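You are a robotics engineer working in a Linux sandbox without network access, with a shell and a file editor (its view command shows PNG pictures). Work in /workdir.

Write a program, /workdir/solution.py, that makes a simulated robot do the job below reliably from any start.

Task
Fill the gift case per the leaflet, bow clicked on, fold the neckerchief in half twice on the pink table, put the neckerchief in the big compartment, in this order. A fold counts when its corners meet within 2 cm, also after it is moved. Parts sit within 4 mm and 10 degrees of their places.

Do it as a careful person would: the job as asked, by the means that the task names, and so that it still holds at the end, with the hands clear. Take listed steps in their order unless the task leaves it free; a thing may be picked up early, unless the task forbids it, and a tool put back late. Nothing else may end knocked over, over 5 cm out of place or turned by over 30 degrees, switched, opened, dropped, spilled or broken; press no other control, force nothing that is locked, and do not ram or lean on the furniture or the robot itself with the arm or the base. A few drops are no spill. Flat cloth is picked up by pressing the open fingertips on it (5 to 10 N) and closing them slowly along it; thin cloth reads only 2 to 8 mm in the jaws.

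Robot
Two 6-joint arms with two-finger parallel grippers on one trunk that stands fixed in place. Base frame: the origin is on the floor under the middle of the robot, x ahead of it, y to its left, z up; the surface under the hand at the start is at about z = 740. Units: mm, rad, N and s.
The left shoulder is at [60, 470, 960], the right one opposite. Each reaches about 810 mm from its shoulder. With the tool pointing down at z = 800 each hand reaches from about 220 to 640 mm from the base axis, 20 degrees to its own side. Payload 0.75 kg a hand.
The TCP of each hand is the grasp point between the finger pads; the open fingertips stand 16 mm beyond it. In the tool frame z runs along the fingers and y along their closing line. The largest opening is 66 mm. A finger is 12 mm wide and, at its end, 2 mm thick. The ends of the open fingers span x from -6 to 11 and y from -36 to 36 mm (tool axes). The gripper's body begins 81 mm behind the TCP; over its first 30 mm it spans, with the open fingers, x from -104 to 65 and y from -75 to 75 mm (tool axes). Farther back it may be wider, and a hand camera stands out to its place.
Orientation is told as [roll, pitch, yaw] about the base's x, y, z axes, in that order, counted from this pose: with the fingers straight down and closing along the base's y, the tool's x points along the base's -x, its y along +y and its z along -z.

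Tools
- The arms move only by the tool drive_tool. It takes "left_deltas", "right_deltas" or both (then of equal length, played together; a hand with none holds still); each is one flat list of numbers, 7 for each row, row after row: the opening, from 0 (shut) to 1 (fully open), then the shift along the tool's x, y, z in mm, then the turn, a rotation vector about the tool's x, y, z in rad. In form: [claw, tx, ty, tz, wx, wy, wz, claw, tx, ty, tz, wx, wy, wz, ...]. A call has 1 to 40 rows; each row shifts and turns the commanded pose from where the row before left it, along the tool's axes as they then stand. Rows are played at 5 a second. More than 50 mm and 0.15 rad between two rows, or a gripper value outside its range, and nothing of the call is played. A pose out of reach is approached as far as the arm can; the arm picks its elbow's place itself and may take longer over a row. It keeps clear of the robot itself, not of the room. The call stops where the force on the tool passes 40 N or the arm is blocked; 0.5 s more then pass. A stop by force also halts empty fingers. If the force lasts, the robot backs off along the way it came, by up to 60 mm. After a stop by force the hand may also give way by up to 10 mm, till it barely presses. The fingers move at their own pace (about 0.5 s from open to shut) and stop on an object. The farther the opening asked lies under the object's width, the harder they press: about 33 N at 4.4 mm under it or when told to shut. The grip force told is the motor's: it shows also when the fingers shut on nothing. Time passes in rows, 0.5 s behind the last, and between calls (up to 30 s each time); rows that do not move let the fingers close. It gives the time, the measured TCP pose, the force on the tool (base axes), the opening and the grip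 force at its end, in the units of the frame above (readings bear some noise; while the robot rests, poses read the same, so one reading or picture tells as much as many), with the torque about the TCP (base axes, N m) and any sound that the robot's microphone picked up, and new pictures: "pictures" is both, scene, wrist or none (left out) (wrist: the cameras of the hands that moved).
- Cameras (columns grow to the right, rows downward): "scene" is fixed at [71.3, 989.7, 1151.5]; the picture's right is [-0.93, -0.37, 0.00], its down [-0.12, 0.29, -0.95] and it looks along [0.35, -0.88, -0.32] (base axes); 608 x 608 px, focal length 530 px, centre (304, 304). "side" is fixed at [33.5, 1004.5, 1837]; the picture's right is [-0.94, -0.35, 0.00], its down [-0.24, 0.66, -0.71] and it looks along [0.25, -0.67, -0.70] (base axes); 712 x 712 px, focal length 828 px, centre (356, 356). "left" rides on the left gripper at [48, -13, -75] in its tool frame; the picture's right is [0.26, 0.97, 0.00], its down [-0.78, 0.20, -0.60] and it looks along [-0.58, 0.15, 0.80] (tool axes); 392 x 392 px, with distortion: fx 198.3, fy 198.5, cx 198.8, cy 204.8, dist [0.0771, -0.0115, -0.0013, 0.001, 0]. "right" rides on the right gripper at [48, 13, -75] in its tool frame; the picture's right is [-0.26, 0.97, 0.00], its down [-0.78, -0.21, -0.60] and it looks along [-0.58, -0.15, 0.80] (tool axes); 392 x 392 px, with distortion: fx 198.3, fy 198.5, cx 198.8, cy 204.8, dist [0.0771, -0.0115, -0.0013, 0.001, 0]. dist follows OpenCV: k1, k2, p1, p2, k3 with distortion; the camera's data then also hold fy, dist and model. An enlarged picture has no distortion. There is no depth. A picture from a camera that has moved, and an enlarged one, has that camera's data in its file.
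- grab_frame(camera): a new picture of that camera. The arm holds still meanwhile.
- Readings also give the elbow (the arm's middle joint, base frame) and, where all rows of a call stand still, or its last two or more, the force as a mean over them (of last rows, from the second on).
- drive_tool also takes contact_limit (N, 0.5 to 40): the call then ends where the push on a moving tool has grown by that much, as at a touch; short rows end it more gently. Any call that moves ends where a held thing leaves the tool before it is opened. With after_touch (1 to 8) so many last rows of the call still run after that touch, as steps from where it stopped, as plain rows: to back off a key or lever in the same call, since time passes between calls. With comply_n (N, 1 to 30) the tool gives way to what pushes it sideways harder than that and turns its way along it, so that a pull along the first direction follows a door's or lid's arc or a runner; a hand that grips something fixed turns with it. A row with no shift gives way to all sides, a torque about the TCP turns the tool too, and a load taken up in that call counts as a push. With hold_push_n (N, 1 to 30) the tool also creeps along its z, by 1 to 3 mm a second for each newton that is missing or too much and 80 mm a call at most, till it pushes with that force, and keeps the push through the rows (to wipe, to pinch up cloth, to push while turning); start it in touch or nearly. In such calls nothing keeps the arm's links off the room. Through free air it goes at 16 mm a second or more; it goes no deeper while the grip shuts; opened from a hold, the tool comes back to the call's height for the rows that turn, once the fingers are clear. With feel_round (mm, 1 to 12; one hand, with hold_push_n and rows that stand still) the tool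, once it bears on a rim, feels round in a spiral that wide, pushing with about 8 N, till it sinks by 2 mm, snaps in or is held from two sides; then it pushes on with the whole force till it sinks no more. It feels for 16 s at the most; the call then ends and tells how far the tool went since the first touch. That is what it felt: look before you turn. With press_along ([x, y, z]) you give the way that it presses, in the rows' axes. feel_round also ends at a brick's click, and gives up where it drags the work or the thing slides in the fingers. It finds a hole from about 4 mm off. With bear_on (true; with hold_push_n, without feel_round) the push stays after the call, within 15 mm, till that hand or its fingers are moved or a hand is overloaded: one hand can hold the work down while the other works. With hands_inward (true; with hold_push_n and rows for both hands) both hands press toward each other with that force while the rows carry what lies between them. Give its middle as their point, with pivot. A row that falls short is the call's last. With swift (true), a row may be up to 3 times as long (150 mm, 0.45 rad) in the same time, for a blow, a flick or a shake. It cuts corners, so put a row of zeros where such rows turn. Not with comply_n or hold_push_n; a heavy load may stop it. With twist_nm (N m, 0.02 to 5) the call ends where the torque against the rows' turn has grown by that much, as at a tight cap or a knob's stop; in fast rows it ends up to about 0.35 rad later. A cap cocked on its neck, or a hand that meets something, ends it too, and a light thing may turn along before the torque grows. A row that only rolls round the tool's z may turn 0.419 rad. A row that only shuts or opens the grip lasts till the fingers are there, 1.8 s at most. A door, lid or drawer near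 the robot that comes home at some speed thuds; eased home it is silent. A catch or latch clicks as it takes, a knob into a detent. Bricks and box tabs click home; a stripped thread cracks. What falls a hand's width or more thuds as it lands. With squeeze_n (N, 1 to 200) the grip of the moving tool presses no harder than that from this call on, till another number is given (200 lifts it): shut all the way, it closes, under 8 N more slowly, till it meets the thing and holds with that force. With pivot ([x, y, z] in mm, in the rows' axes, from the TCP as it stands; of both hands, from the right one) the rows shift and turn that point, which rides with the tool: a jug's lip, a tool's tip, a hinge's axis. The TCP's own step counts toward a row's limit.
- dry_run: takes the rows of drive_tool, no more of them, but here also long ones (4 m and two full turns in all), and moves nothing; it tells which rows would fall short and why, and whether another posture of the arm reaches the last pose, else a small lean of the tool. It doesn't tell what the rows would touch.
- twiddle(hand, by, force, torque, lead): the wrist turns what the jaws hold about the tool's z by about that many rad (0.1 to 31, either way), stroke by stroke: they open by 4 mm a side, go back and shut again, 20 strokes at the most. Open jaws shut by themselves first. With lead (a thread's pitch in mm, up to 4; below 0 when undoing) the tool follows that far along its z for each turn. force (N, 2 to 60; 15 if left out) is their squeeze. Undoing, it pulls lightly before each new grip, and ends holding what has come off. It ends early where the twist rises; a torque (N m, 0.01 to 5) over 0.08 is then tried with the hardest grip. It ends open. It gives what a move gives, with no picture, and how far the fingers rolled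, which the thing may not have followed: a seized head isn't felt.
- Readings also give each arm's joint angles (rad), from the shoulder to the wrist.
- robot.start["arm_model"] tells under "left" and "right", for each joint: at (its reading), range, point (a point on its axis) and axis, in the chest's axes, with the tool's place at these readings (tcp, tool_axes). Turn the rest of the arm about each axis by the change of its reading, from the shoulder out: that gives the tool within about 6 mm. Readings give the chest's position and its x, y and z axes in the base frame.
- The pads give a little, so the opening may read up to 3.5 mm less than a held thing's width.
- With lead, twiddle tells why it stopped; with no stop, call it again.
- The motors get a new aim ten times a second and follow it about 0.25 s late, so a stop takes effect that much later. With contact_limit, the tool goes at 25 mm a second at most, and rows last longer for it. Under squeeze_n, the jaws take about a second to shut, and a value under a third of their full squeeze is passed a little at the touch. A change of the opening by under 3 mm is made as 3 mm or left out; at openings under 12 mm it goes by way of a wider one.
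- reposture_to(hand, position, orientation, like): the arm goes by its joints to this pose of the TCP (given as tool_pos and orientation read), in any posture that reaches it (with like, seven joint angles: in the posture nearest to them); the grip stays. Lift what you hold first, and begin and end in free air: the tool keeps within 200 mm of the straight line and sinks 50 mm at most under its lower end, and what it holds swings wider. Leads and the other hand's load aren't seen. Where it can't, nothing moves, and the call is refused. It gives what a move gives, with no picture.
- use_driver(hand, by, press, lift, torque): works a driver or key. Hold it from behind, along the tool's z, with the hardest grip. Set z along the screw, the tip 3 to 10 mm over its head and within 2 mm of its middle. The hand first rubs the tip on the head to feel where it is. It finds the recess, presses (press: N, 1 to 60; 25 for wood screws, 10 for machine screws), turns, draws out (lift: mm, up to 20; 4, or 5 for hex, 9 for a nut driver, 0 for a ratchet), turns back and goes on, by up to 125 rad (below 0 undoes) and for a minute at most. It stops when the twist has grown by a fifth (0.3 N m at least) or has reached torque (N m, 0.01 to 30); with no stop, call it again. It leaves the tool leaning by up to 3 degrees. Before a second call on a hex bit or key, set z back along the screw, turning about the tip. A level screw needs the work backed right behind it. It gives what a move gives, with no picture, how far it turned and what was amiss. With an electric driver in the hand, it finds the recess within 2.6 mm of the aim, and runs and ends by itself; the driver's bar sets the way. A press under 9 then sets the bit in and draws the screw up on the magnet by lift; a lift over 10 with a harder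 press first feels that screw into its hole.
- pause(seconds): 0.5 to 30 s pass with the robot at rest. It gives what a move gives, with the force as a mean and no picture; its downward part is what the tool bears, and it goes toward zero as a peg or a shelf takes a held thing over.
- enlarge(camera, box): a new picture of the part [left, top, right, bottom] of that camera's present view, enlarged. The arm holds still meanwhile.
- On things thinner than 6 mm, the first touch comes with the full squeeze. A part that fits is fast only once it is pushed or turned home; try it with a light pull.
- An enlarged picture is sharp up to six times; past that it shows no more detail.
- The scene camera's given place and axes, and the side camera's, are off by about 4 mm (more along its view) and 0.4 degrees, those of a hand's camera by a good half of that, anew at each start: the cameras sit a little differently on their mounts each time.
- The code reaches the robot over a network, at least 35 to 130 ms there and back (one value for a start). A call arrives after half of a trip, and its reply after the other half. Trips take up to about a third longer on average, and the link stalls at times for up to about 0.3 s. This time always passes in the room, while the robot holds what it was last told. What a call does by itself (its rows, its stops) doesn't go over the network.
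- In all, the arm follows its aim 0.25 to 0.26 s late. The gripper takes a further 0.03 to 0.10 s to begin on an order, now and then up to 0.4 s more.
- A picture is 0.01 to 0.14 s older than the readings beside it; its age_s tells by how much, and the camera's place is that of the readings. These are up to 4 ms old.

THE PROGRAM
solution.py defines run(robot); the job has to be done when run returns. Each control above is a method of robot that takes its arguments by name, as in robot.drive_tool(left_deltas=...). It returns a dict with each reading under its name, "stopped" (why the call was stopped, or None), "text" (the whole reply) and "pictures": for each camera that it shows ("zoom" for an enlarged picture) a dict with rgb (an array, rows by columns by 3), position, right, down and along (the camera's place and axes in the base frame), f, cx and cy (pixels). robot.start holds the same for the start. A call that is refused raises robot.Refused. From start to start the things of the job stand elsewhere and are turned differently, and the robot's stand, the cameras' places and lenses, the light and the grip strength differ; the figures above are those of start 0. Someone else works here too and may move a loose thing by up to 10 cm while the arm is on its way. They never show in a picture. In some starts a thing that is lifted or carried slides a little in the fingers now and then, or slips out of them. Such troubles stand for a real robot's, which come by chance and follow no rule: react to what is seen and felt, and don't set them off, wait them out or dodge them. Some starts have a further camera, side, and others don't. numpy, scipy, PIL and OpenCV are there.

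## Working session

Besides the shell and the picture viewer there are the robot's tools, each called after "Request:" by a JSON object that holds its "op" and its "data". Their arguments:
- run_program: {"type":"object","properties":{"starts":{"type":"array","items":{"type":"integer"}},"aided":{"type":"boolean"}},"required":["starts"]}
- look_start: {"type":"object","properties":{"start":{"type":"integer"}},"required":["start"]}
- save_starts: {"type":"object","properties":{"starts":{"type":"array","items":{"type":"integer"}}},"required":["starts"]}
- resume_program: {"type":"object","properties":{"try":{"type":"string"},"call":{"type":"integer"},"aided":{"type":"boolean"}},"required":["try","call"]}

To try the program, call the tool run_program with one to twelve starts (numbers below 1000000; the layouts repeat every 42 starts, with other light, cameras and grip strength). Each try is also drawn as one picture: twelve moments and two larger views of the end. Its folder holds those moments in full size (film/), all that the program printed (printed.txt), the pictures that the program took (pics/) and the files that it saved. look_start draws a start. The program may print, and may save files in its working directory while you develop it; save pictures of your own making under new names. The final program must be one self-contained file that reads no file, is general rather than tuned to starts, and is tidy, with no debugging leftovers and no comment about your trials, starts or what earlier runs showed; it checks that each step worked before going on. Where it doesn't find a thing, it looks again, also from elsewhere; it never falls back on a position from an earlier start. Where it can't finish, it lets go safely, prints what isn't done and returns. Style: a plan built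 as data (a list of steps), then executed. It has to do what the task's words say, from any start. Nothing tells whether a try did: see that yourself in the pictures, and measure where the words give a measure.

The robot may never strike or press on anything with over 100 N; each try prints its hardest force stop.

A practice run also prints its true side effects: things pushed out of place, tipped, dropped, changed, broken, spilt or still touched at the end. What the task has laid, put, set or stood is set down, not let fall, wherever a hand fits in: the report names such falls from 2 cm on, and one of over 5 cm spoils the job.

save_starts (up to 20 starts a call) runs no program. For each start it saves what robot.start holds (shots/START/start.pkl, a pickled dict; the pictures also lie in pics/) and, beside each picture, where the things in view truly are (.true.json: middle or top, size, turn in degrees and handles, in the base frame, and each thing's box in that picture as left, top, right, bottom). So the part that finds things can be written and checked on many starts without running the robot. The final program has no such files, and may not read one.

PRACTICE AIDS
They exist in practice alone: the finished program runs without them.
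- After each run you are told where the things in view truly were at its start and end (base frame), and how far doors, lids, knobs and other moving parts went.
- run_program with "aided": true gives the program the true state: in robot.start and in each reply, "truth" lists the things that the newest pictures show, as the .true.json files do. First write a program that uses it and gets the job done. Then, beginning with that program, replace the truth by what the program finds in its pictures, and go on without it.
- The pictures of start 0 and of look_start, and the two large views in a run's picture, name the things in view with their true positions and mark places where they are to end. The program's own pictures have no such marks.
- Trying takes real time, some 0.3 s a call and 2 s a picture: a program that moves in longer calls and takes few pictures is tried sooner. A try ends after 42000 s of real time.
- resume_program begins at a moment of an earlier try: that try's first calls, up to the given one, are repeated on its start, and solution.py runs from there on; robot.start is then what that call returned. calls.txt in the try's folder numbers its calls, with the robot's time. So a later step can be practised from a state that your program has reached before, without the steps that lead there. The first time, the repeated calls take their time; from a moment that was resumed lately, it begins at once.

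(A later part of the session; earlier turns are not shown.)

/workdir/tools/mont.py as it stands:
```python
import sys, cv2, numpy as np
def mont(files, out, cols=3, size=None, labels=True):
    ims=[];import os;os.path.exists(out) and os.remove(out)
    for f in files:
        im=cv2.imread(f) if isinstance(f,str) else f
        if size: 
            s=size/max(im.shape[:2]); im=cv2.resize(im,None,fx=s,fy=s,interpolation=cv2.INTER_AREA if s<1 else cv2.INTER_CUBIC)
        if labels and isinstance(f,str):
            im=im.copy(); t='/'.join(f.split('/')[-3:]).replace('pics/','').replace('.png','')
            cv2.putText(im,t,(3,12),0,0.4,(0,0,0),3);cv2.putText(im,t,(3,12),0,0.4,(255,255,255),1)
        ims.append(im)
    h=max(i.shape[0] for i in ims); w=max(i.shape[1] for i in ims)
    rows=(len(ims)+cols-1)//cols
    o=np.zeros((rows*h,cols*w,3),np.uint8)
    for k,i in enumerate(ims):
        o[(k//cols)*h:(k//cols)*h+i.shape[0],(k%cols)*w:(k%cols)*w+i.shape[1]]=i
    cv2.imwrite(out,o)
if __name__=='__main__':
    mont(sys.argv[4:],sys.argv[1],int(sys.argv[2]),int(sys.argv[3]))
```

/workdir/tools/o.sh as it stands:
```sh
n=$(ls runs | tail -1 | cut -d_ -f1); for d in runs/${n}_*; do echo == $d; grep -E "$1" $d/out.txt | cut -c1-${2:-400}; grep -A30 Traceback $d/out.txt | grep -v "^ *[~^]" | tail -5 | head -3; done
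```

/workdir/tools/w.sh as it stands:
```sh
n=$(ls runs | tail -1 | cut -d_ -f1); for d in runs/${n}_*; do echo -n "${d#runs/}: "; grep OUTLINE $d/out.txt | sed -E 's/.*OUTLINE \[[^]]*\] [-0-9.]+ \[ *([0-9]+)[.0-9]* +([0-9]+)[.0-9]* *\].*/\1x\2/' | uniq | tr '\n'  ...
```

```bash
cd /workdir; sh tools/o.sh 'VARI|TEST.*0\.[0-4]|END|INCASE|TROUBLE|STOP|LAND2|AIM' 100 | head -70; sh tools/w.sh; python3 tools/mont.py tmp/m.png 6 320 runs/060_*/c*hang2.jpg runs/060_*/c*up2.jpg runs/060_*/c*END2.jpg runs/060_*/c*END1.jpg
```

```text
== runs/060_start1
0 VARIANT 1
157 END1 gap 6 xy 6 [[-1,5,1],[-3,-5,0]] [-35,301] 6 0.50
275 AIM [ 397.5 -188.4] 0.13
284 LAND2 [] [] 30 4
290 END2 gap 33 xy 33 [[-5,2,-1],[-1,31,4],[-2,33,-1]] [143,21] 22 0.24
== runs/060_start15
0 VARIANT 0
160 END1 gap 9 xy 7 [[-1,-4,2],[5,5,6]] [-1,-4] 10 0.49
283 AIM [ 389.7 -173. ] 0.10
293 LAND2 [[-1,-5,-4],[-8,-16,2],[-2,-21,1],[-17,19,-4]] [] 27 13
300 END2 gap 45 xy 43 [[17,-25,0],[22,-38,11],[13,-39,5]] [-8,34] 39 0.20
== runs/060_start19
0 VARIANT 4
148 AIM [ 400.  -309.4] 0.27
167 END1 gap 23 xy 21 [[18,-10,7],[20,1,12]] [-2,0] 17 0.44
284 AIM [ 345.8 -175.7] 0.24
292 LAND2 [[-1,-1,2],[17,9,-5],[-10,-14,-6],[-2,-15,-1]] [] 16 0
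302 END2 gap 39 xy 38 [[7,10,2],[32,21,-5],[5,-2,-6]] [-7,3] 57 0.15
== runs/060_start20
0 VARIANT 3
155 AIM [ 408.7 -291.4] 0.17
170 END1 gap 20 xy 16 [[5,-5,15],[16,3,11]] [-3,-2] 15 0.45
319 AIM [ 362.3 -156.4] 0.04
328 LAND2 [[-16,-12,17],[7,24,-5],[-10,-1,-5],[-3,-22,2]] [[7,-68,-8]] 25 5
339 END2 gap 72 xy 71 [[-17,18,-2],[42,-22,-11],[18,-39,-8]] [-44,110] 108 0.17
== runs/060_start22
0 VARIANT 5
155 AIM [ 405.6 -304.2] 0.24
170 END1 gap 19 xy 19 [[8,-4,5],[18,6,1]] [-2,-2] 12 0.45
291 AIM [ 375.8 -162.6] 0.09
300 LAND2 [[1,-12,17],[11,11,-5],[-10,0,-5],[0,-14,0]] [] 24 11
307 END2 gap 39 xy 33 [[5,-4,19],[26,20,-3],[7,9,-3]] [-6,5] 30 0.19
== runs/060_start7
0 VARIANT 2
151 AIM [ 415.  -303.9] 0.25
170 END1 gap 19 xy 17 [[4,-5,9],[16,6,9]] [1,-6] 10 0.46
289 AIM [ 350.4 -192.2] 0.15
298 LAND2 [[-2,-3,6],[9,26,-4],[-13,-11,-5],[-2,-10,-1]] [] 25 5
305 END2 gap 43 xy 43 [[1,6,7],[18,34,-1],[-5,-2,-2]] [0,7] 45 0.19
060_start1: 331x155 330x156 332x155 143x171 
060_start15: 334x147 332x152 333x152 119x162 
060_start19: 335x130 337x130 335x131 116x114 
060_start20: 331x138 328x138 331x137 329x137 118x174 
060_start22: 332x136 140x133 
060_start7: 329x138 331x139 329x139 143x131 
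```

View /workdir/tmp/m.png

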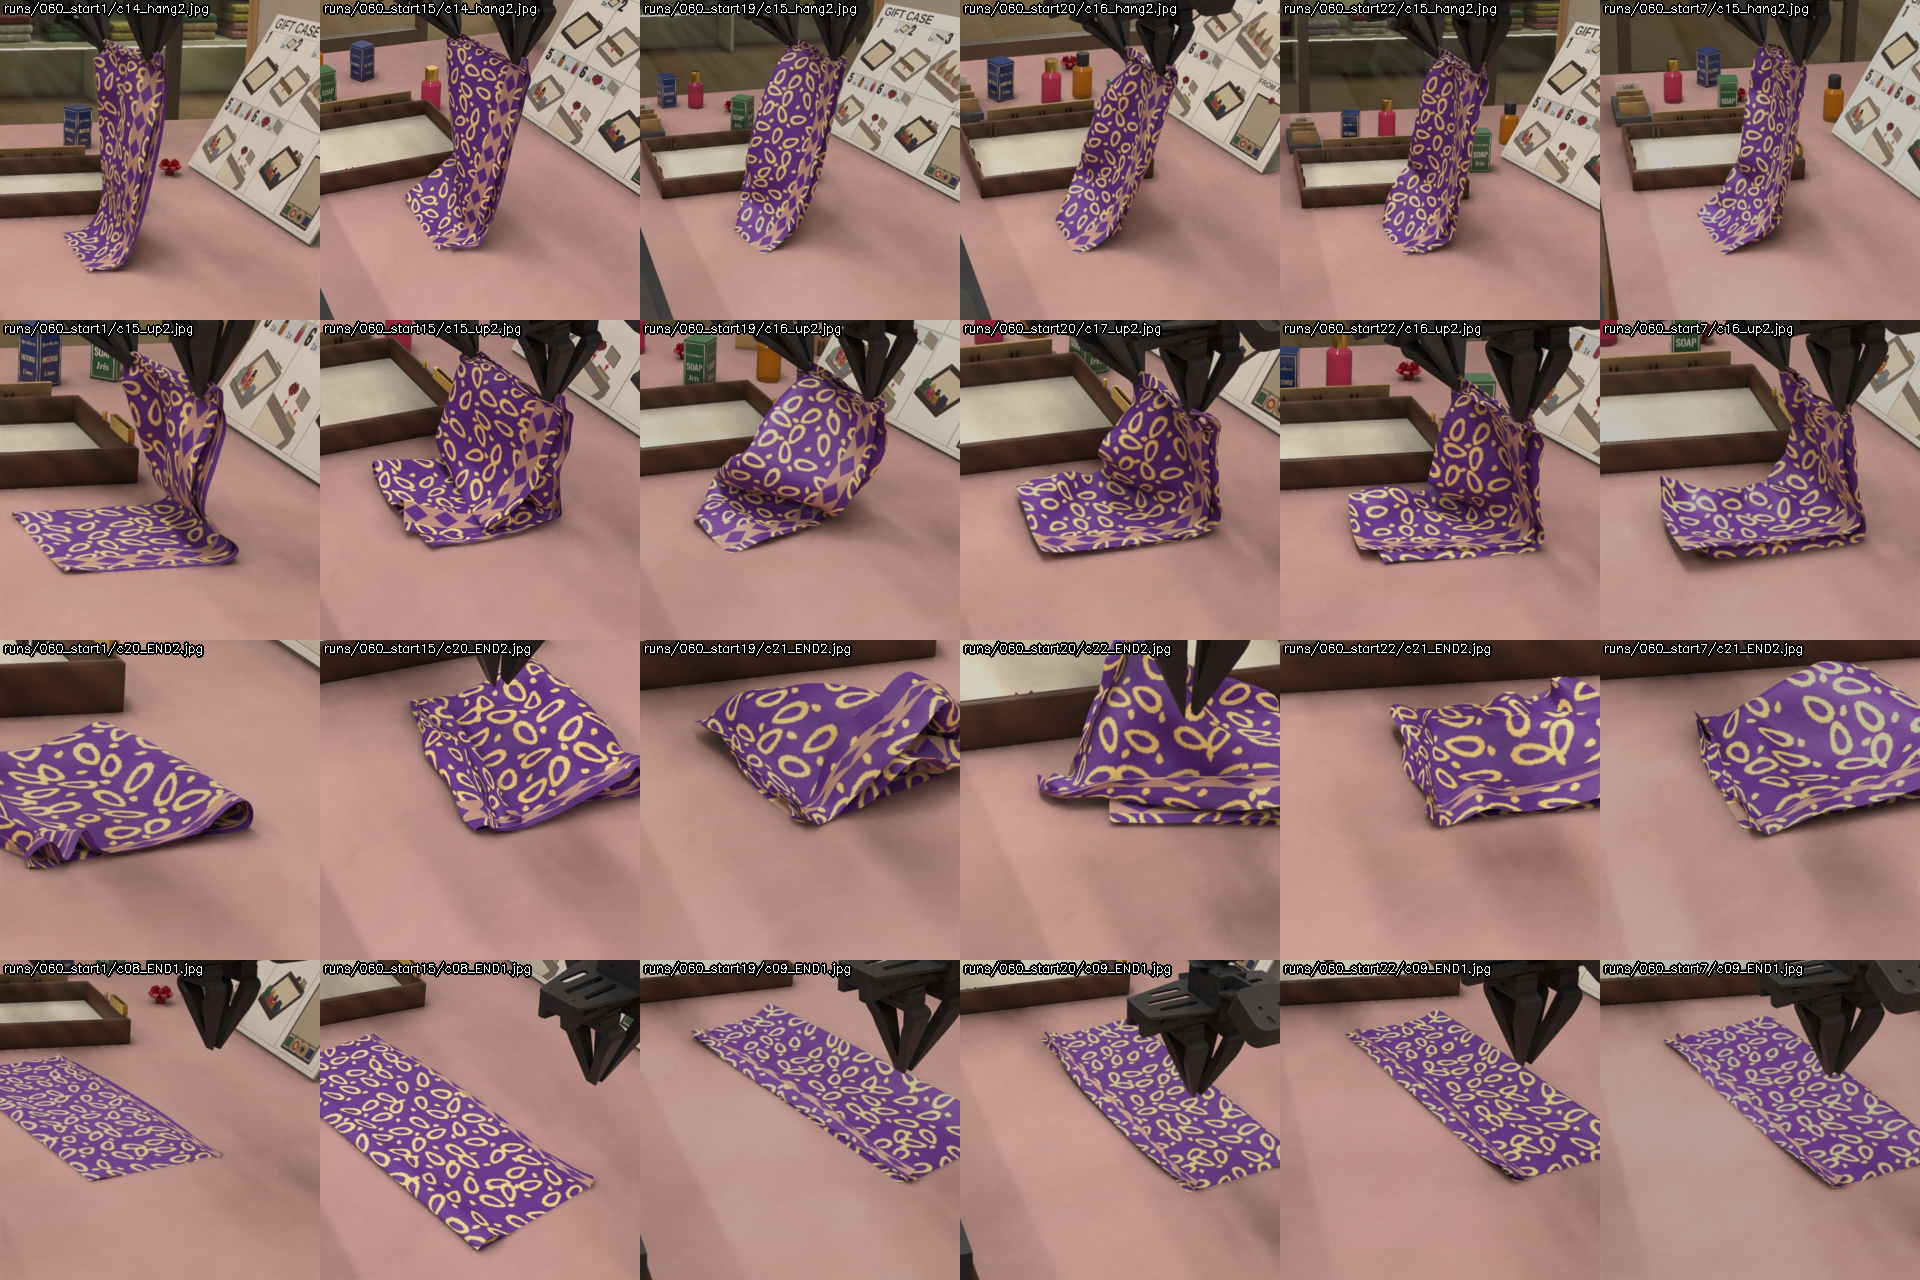

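```bash
cd /workdir && ls src tools tmp | head -120 && wc -l src/*.py && cat src/sc_folding.py src/sz_plan.py
```

```text
src:
dev.py
s1_geometry.py
s2_shapes.py
s3_belief.py
s4_vision.py
s5_arm.py
s6_world.py
s7_routes.py
s8_parts.py
s9_assembly.py
sa_sight.py
sb_cloth.py
sc_folding.py
sz_plan.py

tmp:
a.png
a.py
b.png
b.py
bow.py
bow2.py
c.py
c1.py
c2.py
c3.py
cc.py
cloth.py
col.pkl
common.py
f.py
f2.py
fing.pkl
fold.py
geo.pkl
k.py
kp.py
m.png
m2.png
main1.py
main10.py
main11.py
main12.py
main13.py
main14.py
main15.py
main16.py
main17.py
main2.py
main3.py
main4.py
main5.py
main6.py
main7.py
main8.py
main9.py
map.py
mem.py
o0
o1
o2
o6
p.py
pc.py
r0
r6
reg.pkl
sa_old.py
t.py
tr.py
v
var
x1.py
x2.py

tools:
at.py
b.sh
bund.py
cl.sh
col.py
core0.py
csim.py
ed.py
fing.py
fric.py
geo.py
lib.py
mont.py
o.sh
off.py
rect.py
reg.py
tab.py
tcase.py
tsurv.py
w.sh
   215 src/dev.py
   114 src/s1_geometry.py
   152 src/s2_shapes.py
   125 src/s3_belief.py
   324 src/s4_vision.py
   135 src/s5_arm.py
   124 src/s6_world.py
   101 src/s7_routes.py
   146 src/s8_parts.py
   300 src/s9_assembly.py
    99 src/sa_sight.py
   150 src/sb_cloth.py
   181 src/sc_folding.py
    42 src/sz_plan.py
  2208 total


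# ---------------------------------------------------------------------------------------------
# Folding the cloth and putting it away
# ---------------------------------------------------------------------------------------------

class Fold:
    """Both hands take the near edge, so far in from its ends, and lay it on the far edge.

    They land off that by (x, y), since the pleats between the fingers unroll when they are let go.
    """

    def __init__(self, layers, opening, insets, landing):
        self.layers, self.opening, self.insets, self.landing = layers, opening, insets, landing


def edge_hand(arm, lean):
    """In the cloth's frame: the hand that closes along x, with its camera on the left, leaning to its own side."""
    return on_top(hand_at((0, 0, 0), -QUARTER, arm.sign * lean))


def edge_pinches(fold, corners):
    """The least leaning pinches at the two corners that are in reach and keep the hands apart."""
    pinches = {}
    for arm in sorted(corners, key=lambda arm: arm.sign):
        edge = corners[arm] @ frame((0, -arm.sign * fold.insets[arm.side], 0))
        for lean in np.arange(0, 0.9, 0.02):
            pinch = Pinch(arm, edge, edge_hand(arm, lean), fold.opening, fold.layers)
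            others = [apply(other.above(0), ARM_POINTS[5]) for other in pinches.values()]
            if arm.reaches(pinch.above(30), 0.1) and all(
                    ARM_SHAPES[5].distances(apply(inv(pinch.above(height)), points)).min() > 14
                    for points in others for height in (0, 25)):
                pinches[arm] = pinch
                break
        else:
            raise Trouble("the neckerchief is out of reach")
    return pinches


def take_near_edge(world, fold):
    """Pinches both ends of the near edge; a hand that misses measures its corner anew."""
    cloth = world.cloth
    corners = {arm: cloth.pose() @ frame(cloth.shape.high * (-1, arm.sign, 0)) for arm in world.arms.values()}
    empty = list(edge_pinches(fold, corners))
    for _ in range(4):
        pinches = edge_pinches(fold, corners)
        for arm in empty:
            arm.grip = fold.opening
            travel(world, arm, lean_into_reach(arm, frame((0, 30 * min(arm.sign, 0), 0)) @ pinches[arm].above(50)))
            corners[arm] = find_corner(world, arm, corners[arm], (-1, arm.sign))
            near(world, "CORNER " + arm.side, corners[arm])  # DEV
        pinches = edge_pinches(fold, corners)
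        pick_up([pinches[arm] for arm in empty])
        held(world, "HELD", cloth.pose(), empty)  # DEV
        empty = [arm for arm in pinches if not holding(arm)]
        if not empty:
            return pinches
    raise Trouble("the fingers get no hold of the neckerchief")


class Hem:
    """The edge that both hands hold.  Its way is told from the place where it is to land."""

    def __init__(self, world, fold, pinches):
        right, left = (pinch.spot() for pinch in pinches.values())
        self.world, self.fold = world, fold
        self.place, self.half = between(left, right, 2)[0], norm((left - right)[:3, 3]) / 2
        self.hands = {arm: pinch.hand for arm, pinch in pinches.items()}

    def pose(self, arm, x, y, z):
        """The hand at its end of the hem, turned a little if it has to keep clear of the case."""
        room = Room(self.world, arm, [self.world.cloth], parked=True)
        spot = self.place @ frame((x, y + arm.sign * (self.half + 1), z))
        poses = [spot @ yawed(turn) @ self.hands[arm] for turn in (0, 0.08, -0.08, 0.16, -0.16, 0.3, -0.3)]
        return max(poses, key=lambda pose: min(room.arm_gap(lean_into_reach(arm, pose)), 15))

    def go(self, x, y, z, step=10.0, learn=0.0):
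        carry({arm: self.pose(arm, x, y, z) for arm in self.hands}, step, learn)
        if not all(map(holding, self.hands)):
            raise Trouble("the neckerchief has slipped out")

    def aim(self, behind, way=1):
        """Measures the far corners, which creep along while the cloth is lifted."""
        reach = self.half + self.fold.insets["right"]
        right, left = (find_corner(self.world, arm, self.place @ frame((0, arm.sign * reach, 0)), (way, arm.sign), behind)
                       for arm in self.hands)
        turn = np.clip(heading((inv(right) @ left)[:, 3]) - QUARTER, -0.2, 0.2)
        self.place = right @ yawed(turn) @ frame((0, reach, 0))
        near(self.world, "SEEN left", left), near(self.world, "SEEN right", right)  # DEV


def lay_over(world, hem):
    """Lifts the hem high, so that the far edge creeps into reach, lays the lower half out again and the upper on it."""
    aside = np.clip(apply(inv(hem.place), world.case.pose()[:3, 3] + (20, -166, 0))[1] - hem.half, -40, 40)
    for height in (50, 120, 210):
        hem.go(0, aside * (height > 50), height)
    hem.place = hem.place @ frame((130, aside, 0))
    hem.aim(60)
    x, y = hem.fold.landing
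    hem.go(-178, 0, 160)
    shot(world, "up")  # DEV
    hem.go(-110, 0, 135)
    hem.go(-60, y, 100, 8, 0.7)
    hem.aim(25)
    hem.go(x - 16, y, 54, 8, 0.7)
    hem.go(x - 2, y, 24, 6, 0.7)
    checkpoint(world, "over%d" % hem.fold.layers, hem)  # DEV
    hem.go(x, y, 2.5 + 1.2 * hem.fold.layers)
    held(world, "LAND", hem.place, hem.hands)  # DEV
    release(hem.hands, 7)
    result(world, "END", hem.place @ frame((0, -hem.half - hem.fold.insets["right"], 0)))  # DEV


def lay_back(world, hem):
    """Lifts the cloth off the table, lays its lower half out away from the robot and the upper half back on that."""
    length = 2 * world.cloth.shape.high[0] - hem.fold.opening + 8
    hem.go(0, 0, 50)
    hem.go(0, 10, 120)
    hem.go(-70, 25, length + 12)
    hem.go(135, 0, length - 38, 8)
    shot(world, "hang")  # DEV
    hem.go(185, -10, length - 160, 8)
    shot(world, "up")  # DEV
    hem.place = hem.place @ frame((20, 5, 0))
    hem.go(95, 0, 118)
    hem.aim(60, -1)
    note("AIM", hem.place[:2, 3], heading(hem.place[:, 0]))  # DEV
    x, y = hem.fold.landing
    hem.go(50, y, 88, 8, 0.7)
    hem.aim(25, -1)
    hem.go(x + 16, y, 54, 8, 0.7)
    hem.go(x + 2, y, 24, 6, 0.7)
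    checkpoint(world, "over%d" % hem.fold.layers, hem)  # DEV
    hem.go(x, y, 2.5 + 1.2 * hem.fold.layers)
    held(world, "LAND", hem.place, hem.hands)  # DEV
    release(hem.hands, 7)
    result(world, "END", hem.place @ frame((0, -hem.half - hem.fold.insets["right"], 0)))  # DEV


def fold_cloth(world, fold):
    cloth = world.cloth
    if cloth.layers == fold.layers:
        lay_ready(world, frame((286, min(world.case.pose()[1, 3] - 211, -145), TABLE_Z), (0, 0, 0.22)), (-1, 1))
        hem = Hem(world, fold, take_near_edge(world, fold))
        way = -np.sign(fold.landing[0])
        (lay_over if way > 0 else lay_back)(world, hem)
        cloth.layers *= 2
        cloth.put(None, hem.place @ frame((-80 * way, 0, 0), (0, 0, way * QUARTER * (fold.layers == 1))), np.zeros(6))
    look_at_cloth(world, world.arms["right"])
    shares = 2 * cloth.shape.high[:2] / (340 / fold.layers, 170)
    if shares.min() < 0.65 or shares.max() > 1.15:
        raise Trouble("it has not come out as a fold in half")
    checkpoint(world, "fold%d" % fold.layers)  # DEV


def swing_round(world):
    """Draws the far end of the strip round, so that it can be turned without meeting the case."""
    slide(world, frame((430, min(world.case.pose()[1, 3] - 336, -270), TABLE_Z)), (120, -15, 0))


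def stow_cloth(world):
    """Takes the packet by its last crease and draws it over the wall, so low that it stays flat."""
    cloth, middle = world.cloth, world.case.pose() @ frame((32, 0, 0), (0, 0, -QUARTER))
    hand = on_top(hand_at((0, 0, 0), QUARTER))
    arm = world.arms["right" if middle[1, 3] < 140 else "left"]
    lay_ready(world, middle @ frame((157, 0, 0), (0, 0, np.pi)), (1, 0))
    result(world, "FLAT", cloth.pose())  # DEV
    checkpoint(world, "ready")  # DEV
    pinch = Pinch(arm, cloth.pose() @ frame((cloth.shape.high[0], 0, 0), (0, 0, np.pi)), hand, 38, 3, 0.7)
    make_way(world, arm)
    arm.grip = pinch.opening
    travel(world, arm, pinch.above(60))
    pick_up([pinch])
    for x, z in ((135, 62), (75, 58), (20, 45), (-58, 16)):
        if not holding(arm):
            raise Trouble("the fingers have no hold of the neckerchief")
        carry({arm: middle @ frame((x, 0, z)) @ hand}, 8)
        note("GAP", filled(world, arm))  # DEV
    release([arm], 16)
    cloth.put(None, middle, np.zeros(6))
    result(world, "INCASE", middle)  # DEV


# ---------------------------------------------------------------------------------------------
# The plan
# ---------------------------------------------------------------------------------------------

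CELL_X = -108.25
INTO_SLOTS = [(0, 0, 34), (0, 0, 21)]
ALONG_DIVIDER = [(-3, 0, 41), (-3, 0, 35), (1.4, 0, 33.5), (1.4, 0, 26), (0, 0, 21)]
INTO_CELL = [(0, 0, 42), (0, 0, 10)]
PLAN = [
    ("look round", survey, ()),
    ("draw the case near", draw_case_near, ()),
    ("long divider", fit_part, (LONG, Place((-79, 0, FLOOR + 19), QUARTER, INTO_SLOTS, (1.5, 2.5)))),
    *[("short divider", fit_part, (SHORT, Place((CELL_X, y, FLOOR + 19), 0, ALONG_DIVIDER, (0, 1.3))))
      for y in (-50, 0, 50)],
    ("incense box", fit_part, (INCENSE, Place((CELL_X, -75.5, FLOOR + 39), 0, INTO_CELL))),
    ("soap box", fit_part, (SOAP, Place((CELL_X, 75.5, FLOOR + 39), 0, INTO_CELL))),
    ("amber oil bottle", fit_part, (AMBER, Place((CELL_X, -25, FLOOR + 45), 0, INTO_CELL))),
    ("rose water bottle", fit_part, (ROSE, Place((CELL_X, 25, FLOOR + 45), 0, INTO_CELL))),
    ("greeting card", fit_part,
     (GREETING, Place((PIN_X, CLIP_Y, RIM + 23), QUARTER, [(0, 0, 16), (0, 0, 5)], (1.5, 0)))),
    ("bow", fit_part, (RIBBON, Place((PIN_X, 0, RIM + 12), 0, [(0, 0, 11), (0, 0, 2)], (1.5, 1.5), clicks=True))),
    ("first fold", fold_cloth, (Fold(1, 34, {"left": 21, "right": 17}, (-9, -4)),)),
    ("swing the neckerchief round", swing_round, ()),
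    ("second fold", fold_cloth, (Fold(2, 38, {"left": 21, "right": 24}, (9, -8)),)),
    ("neckerchief into the big compartment", stow_cloth, ()),
]
TRIES = 6


def carry_out(world, name, action, arguments):
    """Repeats a step till its own checks pass; tells whether they did."""
    for _ in range(TRIES):
        try:
            let_go(world)
            action(world, *arguments)
            return True
        except (Trouble, world.robot.Refused) as trouble:
            print(f"{name}: {trouble}")
            note("TROUBLE", trouble)  # DEV
    return False
```

```bash
cd /workdir && cat src/sb_cloth.py src/dev.py tmp/cloth.py tools/b.sh tools/o.sh tools/ed.py
```

```text
# ---------------------------------------------------------------------------------------------
# Sliding, pinching and carrying the cloth
# ---------------------------------------------------------------------------------------------

def on_top(pose, height=0.0):
    """The tool pose with its lowest fingertip at that height."""
    return raised(pose, height - apply(pose, FINGER_POINTS)[:, 2].min())


def press_on(arm, pose, force, thickness):
    arm.settle(raised(pose, 6), 1.5)
    arm.move(raised(pose, thickness - 1.2), step=3)
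    arm.push(-force * UP)
    arm.tool.feel_height(arm.tip(), (on_top(arm.pose(), TABLE_Z + thickness) - arm.pose())[2, 3])
    note("touch", arm.side, (arm.pose() - pose)[:3, 3], turn_of(inv(pose) @ arm.pose()) * 1e3, arm.force)  # DEV


def slide(world, goal, spot=(0, 0, 0)):
    """Moves the cloth over the table, with the open fingertips pressed on a spot of it."""
    arm, cloth = world.arms["right"], world.cloth
    start, hands = cloth.pose(), [on_top(hand_at(spot, yaw)) for yaw in spins(8)]
    hand = min(hands, key=lambda hand: sum(strain(arm, pose @ hand, 30) for pose in [start] + between(start, goal, 6)))
    make_way(world, arm)
    arm.grip = FULL_OPENING
    travel(world, arm, raised(start @ hand, 50))
    press_on(arm, start @ hand, 2, 0.7)
    arm.push(-2 * UP, [pose @ hand for pose in line(start, goal, 6, 0.04)])
    arm.move(within_reach(arm, raised(arm.pose(), 60)), step=12)
    cloth.put(None, goal, on_table(6, 0.08))


def lay_ready(world, goal, point):
    """Slides the cloth till a point of it, given in half lengths and widths, lies at the goal."""
    cloth = world.cloth
    for _ in range(5):
        look_at_cloth(world, world.arms["right"])
        offset = frame(cloth.shape.high * (*point, 0))
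        miss = inv(goal) @ cloth.pose() @ offset
        note("STAGE", miss[:2, 3], np.degrees(turn_of(miss)[2]))  # DEV
        if norm(miss[:2, 3]) < 10 and abs(turn_of(miss)[2]) < 0.08:
            return
        slide(world, goal @ inv(offset) @ yawed(-0.12 * turn_of(miss)[2]))  # it turns less than the hand
    raise Trouble("the neckerchief does not come to lie right")


def lean_into_reach(arm, pose):
    """The pose, leaned about its fingertips away from the shoulder as little as it takes."""
    tip = apply(pose, FINGERTIP)
    axis = unit(np.cross(tip - SHOULDERS[arm.side], UP))
    for lean in np.arange(0, 0.9, 0.01):
        leaned = frame(tip, axis * lean) @ frame(-tip) @ pose
        if arm.reaches(leaned, 0.07):
            return leaned
    raise Trouble("out of reach")


def carry(goals, step=10.0, learn=0.0):
    """Takes the hands to their goals together, the fingertips in straight lines."""
    for _ in range(3):
        count, paths = max(len(line(arm.pose(), goal, step)) for arm, goal in goals.items()), {}
        for arm, goal in goals.items():
            tips = between(arm.pose() @ frame(FINGERTIP), goal @ frame(FINGERTIP), count)
            paths[arm] = [arm.tool.readings_at(lean_into_reach(arm, tip @ frame(-FINGERTIP))) for tip in tips]
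        try:
            return drive(paths, {}, learn)
        except Slipped:
            note("CARRY STOP", [arm.tool.opening for arm in goals])  # DEV
            continue
    raise Trouble("the cloth keeps slipping")


class Pinch:
    """A hold on an edge of the cloth, at a frame whose x points inwards.  The hand is given in that frame."""
    OUTSIDE, FORCE = 7, 12

    def __init__(self, arm, edge, hand, opening, layers, creep=0.5):
        self.arm, self.edge, self.hand, self.opening, self.layers, self.creep = arm, edge, hand, opening, layers, creep

    def spot(self, opening=0.0):
        """Where the middle between the fingers is while they close."""
        return self.edge @ frame((self.opening / 2 - self.OUTSIDE + self.creep * (self.opening - opening) / 2, 0, 0))

    def stroke(self, opening):
        """The hand tilts as it closes, so that the outer finger stays on the table and sweeps up all layers."""
        opening = max(opening, 8)
        tilt = min((1 + 0.5 * self.layers - 0.7 * opening / self.opening) / opening, 0.17)
        return on_top(self.spot(opening) @ frame(turn=(0, -tilt, 0)) @ self.hand, TABLE_Z + 0.2)

    def above(self, height):
        return raised(self.spot(self.opening) @ self.hand, height)


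def holding(arm):
    return arm.tool.opening > 0.5 and not arm.grip


def gather(pinches):
    """Closes the fingers slowly along the table."""
    for _ in range(4):
        count, paths, grips = int(max(pinch.arm.tool.opening for pinch in pinches) / 3) + 1, {}, {}
        for pinch in pinches:
            arm = pinch.arm
            openings = np.r_[np.linspace(arm.tool.opening, 0, count + 1)[1:], 0]
            grips[arm] = openings * (openings > 9)
            paths[arm] = [arm.bent(arm.tool.readings_at(pinch.stroke(gap)), -pinch.FORCE * UP) for gap in openings]
        try:
            return drive(paths, grips, squeeze_n=200)
        except Slipped:
            for arm in paths:
                arm.grip = arm.tool.opening * (arm.tool.opening > 9)


def pick_up(pinches):
    """Pinches the cloth and lifts it a little."""
    for pinch in pinches:
        pinch.arm.grip = pinch.opening
        pinch.arm.move(pinch.above(28), step=15)
        press_on(pinch.arm, pinch.stroke(pinch.opening), pinch.FORCE, 0.2)
    gather(pinches)
    carry({pinch.arm: raised(pinch.spot() @ pinch.hand, 16) for pinch in pinches}, 5)
    for pinch in pinches:
        if not pinch.arm.in_step:
            pinch.arm.resync()
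    note("TEST", [pinch.arm.side[0] for pinch in pinches], [pinch.arm.tool.opening for pinch in pinches])  # DEV


def release(arms, opening):
    """Lets the pleats go without spreading them, and draws the fingers off along their length."""
    for arm in arms:
        arm.grip = opening
    play({arm: [[opening / FULL_OPENING] + [0] * 6] * 2 for arm in arms})
    for length, step in ((25, 3), (85, 15)):
        carry({arm: arm.pose() @ frame((0, 0, -length)) for arm in arms}, step)


def put_cloth_down(world):
    """Lowers the hands that are shut on the cloth as far as there is room, and lets it go."""
    rooms = {arm: Room(world, arm, [world.cloth], parked=True) for arm in world.arms.values()
             if not arm.grip and not arm.held}

    def has_room(arm, drop):
        pose = lean_into_reach(arm, raised(arm.pose(), -drop))
        return min(rooms[arm].gap(apply(pose, FINGER_POINTS)), rooms[arm].arm_gap(pose)) > 5

    if any(holding(arm) and arm.tool.opening < 8 for arm in rooms):
        drop = next(drop for drop in itertools.count(0, 5) if not all(has_room(arm, drop + 5) for arm in rooms))
        carry({arm: raised(arm.pose(), -drop) for arm in rooms})
        release(rooms, 16)


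import contextlib, pickle, time, os, traceback
np.set_printoptions(precision=2, suppress=True, linewidth=200)
DEV = dict(n=0, t=0.0, moves=[], draw=True, dir='.', last=None)


def note(*words):
    print('%.0f' % DEV['t'], *[('%.2f' % w if isinstance(w, (float, np.floating)) else w.round(1) if isinstance(w, np.ndarray) and w.dtype.kind == 'f' else w) for w in words])


def record(reply):
    DEV['t'] = reply['time_s']
    if reply['stopped'] or 'short' in reply['text'] or 'measured one' in reply['text']:
        note('STOP', [l[:40] + l[40:].split('as the arm can')[-1][:90] for l in reply['text'].split('\n') if 'stopped in' in l or 'reach' in l])


def trace(view, node, outline, share):
    if not DEV['draw']:
        return
    if not hasattr(view, 'im'):
        DEV['n'] += 1
        view.id = DEV['n']
        view.im = np.clip(view.rgb[..., ::-1], 0, 255).astype(np.uint8).copy()
        view.k = 0
    if len(outline) >= 12:
        view.pose = view.camera.pose()
        off, q = outline.match(2)
        for u, g in zip(outline.pixels, q):
            cv2.circle(view.im, tuple(np.round(u * 16).astype(int)), 6, (0, 255, 0) if g > 0.25 else (255, 255, 0), -1, cv2.LINE_AA, 4)
        view.k += 1
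        cv2.putText(view.im, '%s %.2f' % (node.name, share), (3, 14 + 12 * view.k), 0, 0.4, (255, 255, 255), 1)
    cv2.imwrite('%s/v%03d_%s.jpg' % (DEV['dir'], view.id, view.camera.name), view.im, [1, 92])


class Recorder:
    def __init__(self, robot):
        self.robot, self.start, self.Refused, self.log, self.truth = robot, robot.start, robot.Refused, [('start', {}, robot.start)], {}

    def __getattr__(self, name):
        def call(**k):
            r = getattr(self.robot, name)(**k)
            self.log.append((name, k, r))
            if r.get('truth'):
                new = {t['name'] for t in r['truth']}
                same = DEV.get('truth_t') == DEV['t']
                DEV['truth'] = r['truth'] + [t for t in DEV.get('truth') or [] if t['name'] not in new or (same and t['centre'] not in [u.get('centre') for u in r['truth']] if 'centre' in t else False)]
                DEV['truth_t'] = DEV['t']
            return r
        return call


def devrun(main):
    def go(robot):
        rec = Recorder(robot)
        with contextlib.redirect_stdout(open('out.txt', 'w', buffering=1)):
            try:
                t = time.time()
                main(rec)
            except Exception:
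                print(traceback.format_exc())
            finally:
                print('real', time.time() - t, 'cpu', time.process_time())
                pickle.dump(DEV['moves'], open('moves.pkl', 'wb'))
                pickle.dump([(n, k, {a: ({c: {d: e for d, e in p.items() if d != 'rgb'} for c, p in b.items()} if a == 'pictures' else b) for a, b in r.items()}) for n, k, r in rec.log], open('log.pkl', 'wb'))
    return go


def compare(world, names=None):
    tr = DEV.get('truth') or []
    c = [t for t in tr if t['name'] == 'gift case']
    if not c:
        return
    M = frame((*c[0]['centre'][:2], 740), (0, 0, np.radians(c[0]['yaw'] + 90))) @ inv(world.case.pose())
    out = []
    for p in world.things:
        T = M @ p.pose()
        ts = [t for t in tr if t['name'] == p.name]
        if names and (p.name not in names or p is not next(x for x in world.parts if x.name == p.name and not x.place)):
            continue
        if ts:
            t = min(ts, key=lambda t: norm(T[:3, 3] - t['centre']))
            n = 360 / getattr(getattr(p, 'kind', None), 'symmetry', 4)
            out.append('%s %s %.0f' % (p.name[:5], (T[:3, 3] - t['centre']).round(1), 0 if n < 20 else (np.degrees(heading(T[:, 0])) - t.get('yaw', 0) + 45) % 90 - 45))
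        else:
            out.append('%s @%s %.0f' % (p.name[:7], T[:3, 3].round(), np.degrees(heading(T[:, 0]))))
    note('ERR', '; '.join(out), 'MISSING', [p.name for p in world.parts if p not in world.things])


def true_misfit(part, place):
    tr = DEV.get('truth') or []
    c = [t for t in tr if t['name'] == 'gift case']
    ts = [t for t in tr if t['name'] == part.name]
    if not c or not ts:
        return None
    M = inv(frame((*c[0]['centre'][:2], 740), (0, 0, np.radians(c[0]['yaw'] + 90))))
    t = min(ts, key=lambda t: norm(apply(M, t['centre']) - place.local[:3, 3]))
    return '%s yaw %s tilt %s case %s %s' % ((apply(M, t['centre']) - place.local[:3, 3]).round(1), t['yaw'], t.get('tilt'), c[0]['centre'][:2], c[0]['yaw'])


def all_steps(robot, first=0, last=99):
    world = DEV['world'] = World(robot)
    for name, f, a in PLAN[:2] + PLAN[max(first, 2):last]:
        note('STEP', name)
        if not carry_out(world, name, f, a):
            return note('FAILED', name)


def variant():
    for k in range(99):
        try:
            os.mkdir('/workdir/tmp/var/%d' % k)
            note('VARIANT', k)
            return k
        except FileExistsError:
            pass


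def true(world):
    """true corners in the belief's frame (tied by the case)"""
    for cam in world.fixed_cameras[::-1] + ['right', 'left']:
        tr = world.robot.grab_frame(camera=cam).get('truth') if world.robot.start.get('truth') else None
        t = [t for t in tr or [] if t['name'] == 'neckerchief']
        if t:
            c = DEV['corners'] = np.array(t[0]['own_corners'], float); DEV['top'] = int(t[0]['top_z'] - 740), t[0].get('lies_open')
            if world.cloth.layers == 1 and c[:, 2].max() < 742:
                DEV['M'] = world.cloth.pose() @ inv(frame((*c.mean(0)[:2], 740), (0, 0, heading(c[2] - c[1] + c[3] - c[0]))))
            return apply(DEV.get('M', np.eye(4)), c)


def ints(a):
    return str(np.round(a).astype(int).tolist()).replace(' ', '')


def near(world, tag, F):
    c = true(world)
    if c is not None:
        d = apply(inv(F), c); note(tag, ints(d[norm(d, axis=1) < 60]))


def filled(world, arm):
    K = world.case.pose(); r = Room(world, arm, world.things)
    r.solids += [(CASE, inv(K))] + [(a[0].shape, inv(K @ a[1].local)) for _, _, a in PLAN if len(a) == 2 and isinstance(a[0], Kind)]
    return int(r.arm_gap(arm.pose()))


def held(world, tag, F, arms):
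    c = true(world)
    if c is not None:
        ds = [apply(inv(F), c) - apply(inv(F), a.tip()) for a in arms]
        note(tag + str(world.cloth.layers), *[ints(d[norm(d, axis=1) < 70]) for d in ds], *[filled(world, a) for a in arms])


def shot(world, tag, pts=None):
    if DEV.get('shots') is not False and world.robot.start.get('truth'):
        if pts is None:
            m = true(world); pts = np.r_[m + 40, m - 40, [world.cloth.pose()[:3, 3] + (0, 120, 0)]]
        v = world.picture('scene', pts); DEV['k'] = DEV.get('k', 0) + 1
        if v:
            cv2.imwrite('c%02d_%s%d.jpg' % (DEV['k'], tag, world.cloth.layers), np.clip(v.rgb[..., ::-1], 0, 255).astype(np.uint8))


def result(world, tag, F):
    c = true(world)
    if c is not None:
        pairs = [(0, 3), (1, 2)] if world.cloth.layers == 1 else list(itertools.combinations(range(4), 2))
        d = np.array([c[i] - c[j] for i, j in pairs])
        rel = (d if len(d) == 2 else c[:3] - c[3]) @ F[:3, :3]
        note(tag + str(world.cloth.layers), 'gap %d xy %d' % (round(norm(d, axis=1).max()), round(norm(d[:, :2], axis=1).max())), ints(rel), ints(apply(inv(F), c)[3 if len(rel) == 3 else 2, :2]), *DEV['top'])
        shot(world, tag)


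def checkpoint(world, tag, extra=None):
    import sys, types
    if not DEV.get('checkpoints'):
        return
    m = sys.modules[__name__] = types.ModuleType(__name__); m.__dict__.update(globals())

    class P(pickle.Pickler):
        def persistent_id(self, o):
            return 'robot' if o is world.robot else 'none' if isinstance(o, np.ndarray) and o.size > 140000 and o is not world.belief.cov else known.get(id(o))
    known = constants(); known = {id(v): k for k, v in known.items()}
    P(open('cp_%s.pkl' % tag, 'wb')).dump((world, extra, {k: DEV[k] for k in ('M', 't') if k in DEV}))
    note('CHECKPOINT', tag, len(world.robot.log) - 1)


def constants():
    c = {k: v for k, v in globals().items() if isinstance(v, (Shape, Kind))}
    c.update({'plan%d_%d' % (i, j): a for i, step in enumerate(PLAN) for j, a in enumerate(step[2])})
    return c


def restore(robot, tags):
    """finds the checkpoint whose joints match robot.start"""
    import sys, types, glob
    m = sys.modules[__name__] = types.ModuleType(__name__); m.__dict__.update(globals()); known = constants()

    class U(pickle.Unpickler):
        def persistent_load(self, k):
            return robot if k == 'robot' else known.get(k)
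    for f in sorted(glob.glob('/workdir/runs/%s.pkl' % tags)):
        world, extra, dev = U(open(f, 'rb')).load()
        if all(norm(a.tool.joints - joints_for(s, frame(robot.start[s + '_tool_pos'], Rotation.from_euler('xyz', robot.start[s + '_orientation']).as_rotvec()) @ TOOL_DOWN)) < 0.004 for s, a in world.arms.items()):
            DEV.update(dev); note('RESTORED', f.split('/')[-2:])
            return world, extra
    raise Trouble('no checkpoint')


def draw_silhouette(views, grid, mask, free):
    ims = [np.uint8(np.clip(sample(v.rgb, v.project(grid))[..., ::-1], 0, 255)) * v.shows(v.project(grid))[..., None] for v in views]
    ims = [cv2.resize(i, None, fx=2, fy=2) for i in ims]
    for i in ims:
        cv2.drawContours(i, cv2.findContours(cv2.resize(np.uint8(mask), None, fx=2, fy=2), cv2.RETR_LIST, cv2.CHAIN_APPROX_NONE)[0], -1, (0, 255, 0), 1)
    DEV['k'] = DEV.get('k', 0) + 1
    cv2.imwrite('s%02d.jpg' % DEV['k'], np.hstack([i[110:-110, 110:-110][::-1] for i in ims]))
def main(robot):
    DEV.update(draw=False, checkpoints=True)
    globals()['TRIES'] = 1
    k = variant()
    if k % 2:
        PLAN[14][2][0].opening = 44
    if k >= 2:
        PLAN[12][2][0].landing = (7, -4)
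    all_steps(robot, 12, 15)
# build dev solution with a main from stdin
rm -rf tmp/var; mkdir tmp/var; cat src/s*.py src/dev.py > solution.py; cat >> solution.py; echo 'run = devrun(main)' >> solution.py; python3 -c "exec(open('solution.py').read())"
n=$(ls runs | tail -1 | cut -d_ -f1); for d in runs/${n}_*; do echo == $d; grep -E "$1" $d/out.txt | cut -c1-${2:-400}; grep -A30 Traceback $d/out.txt | grep -v "^ *[~^]" | tail -5 | head -3; done
def ed(f,*pairs):
    import glob
    f=glob.glob(f'src/{f}*')[0];s=open(f).read()
    for a,b in zip(pairs[::2],pairs[1::2]):
        if isinstance(a,tuple):
            assert s.count(a[0])==1,(s.count(a[0]),a[0]);i=s.index(a[0]);j=s.index(a[1],i+1) if a[1] else len(s);s=s[:i]+b+s[j:]
        else:
            assert s.count(a)==1,(s.count(a),a);s=s.replace(a,b)
    open(f,'w').write(s)
```

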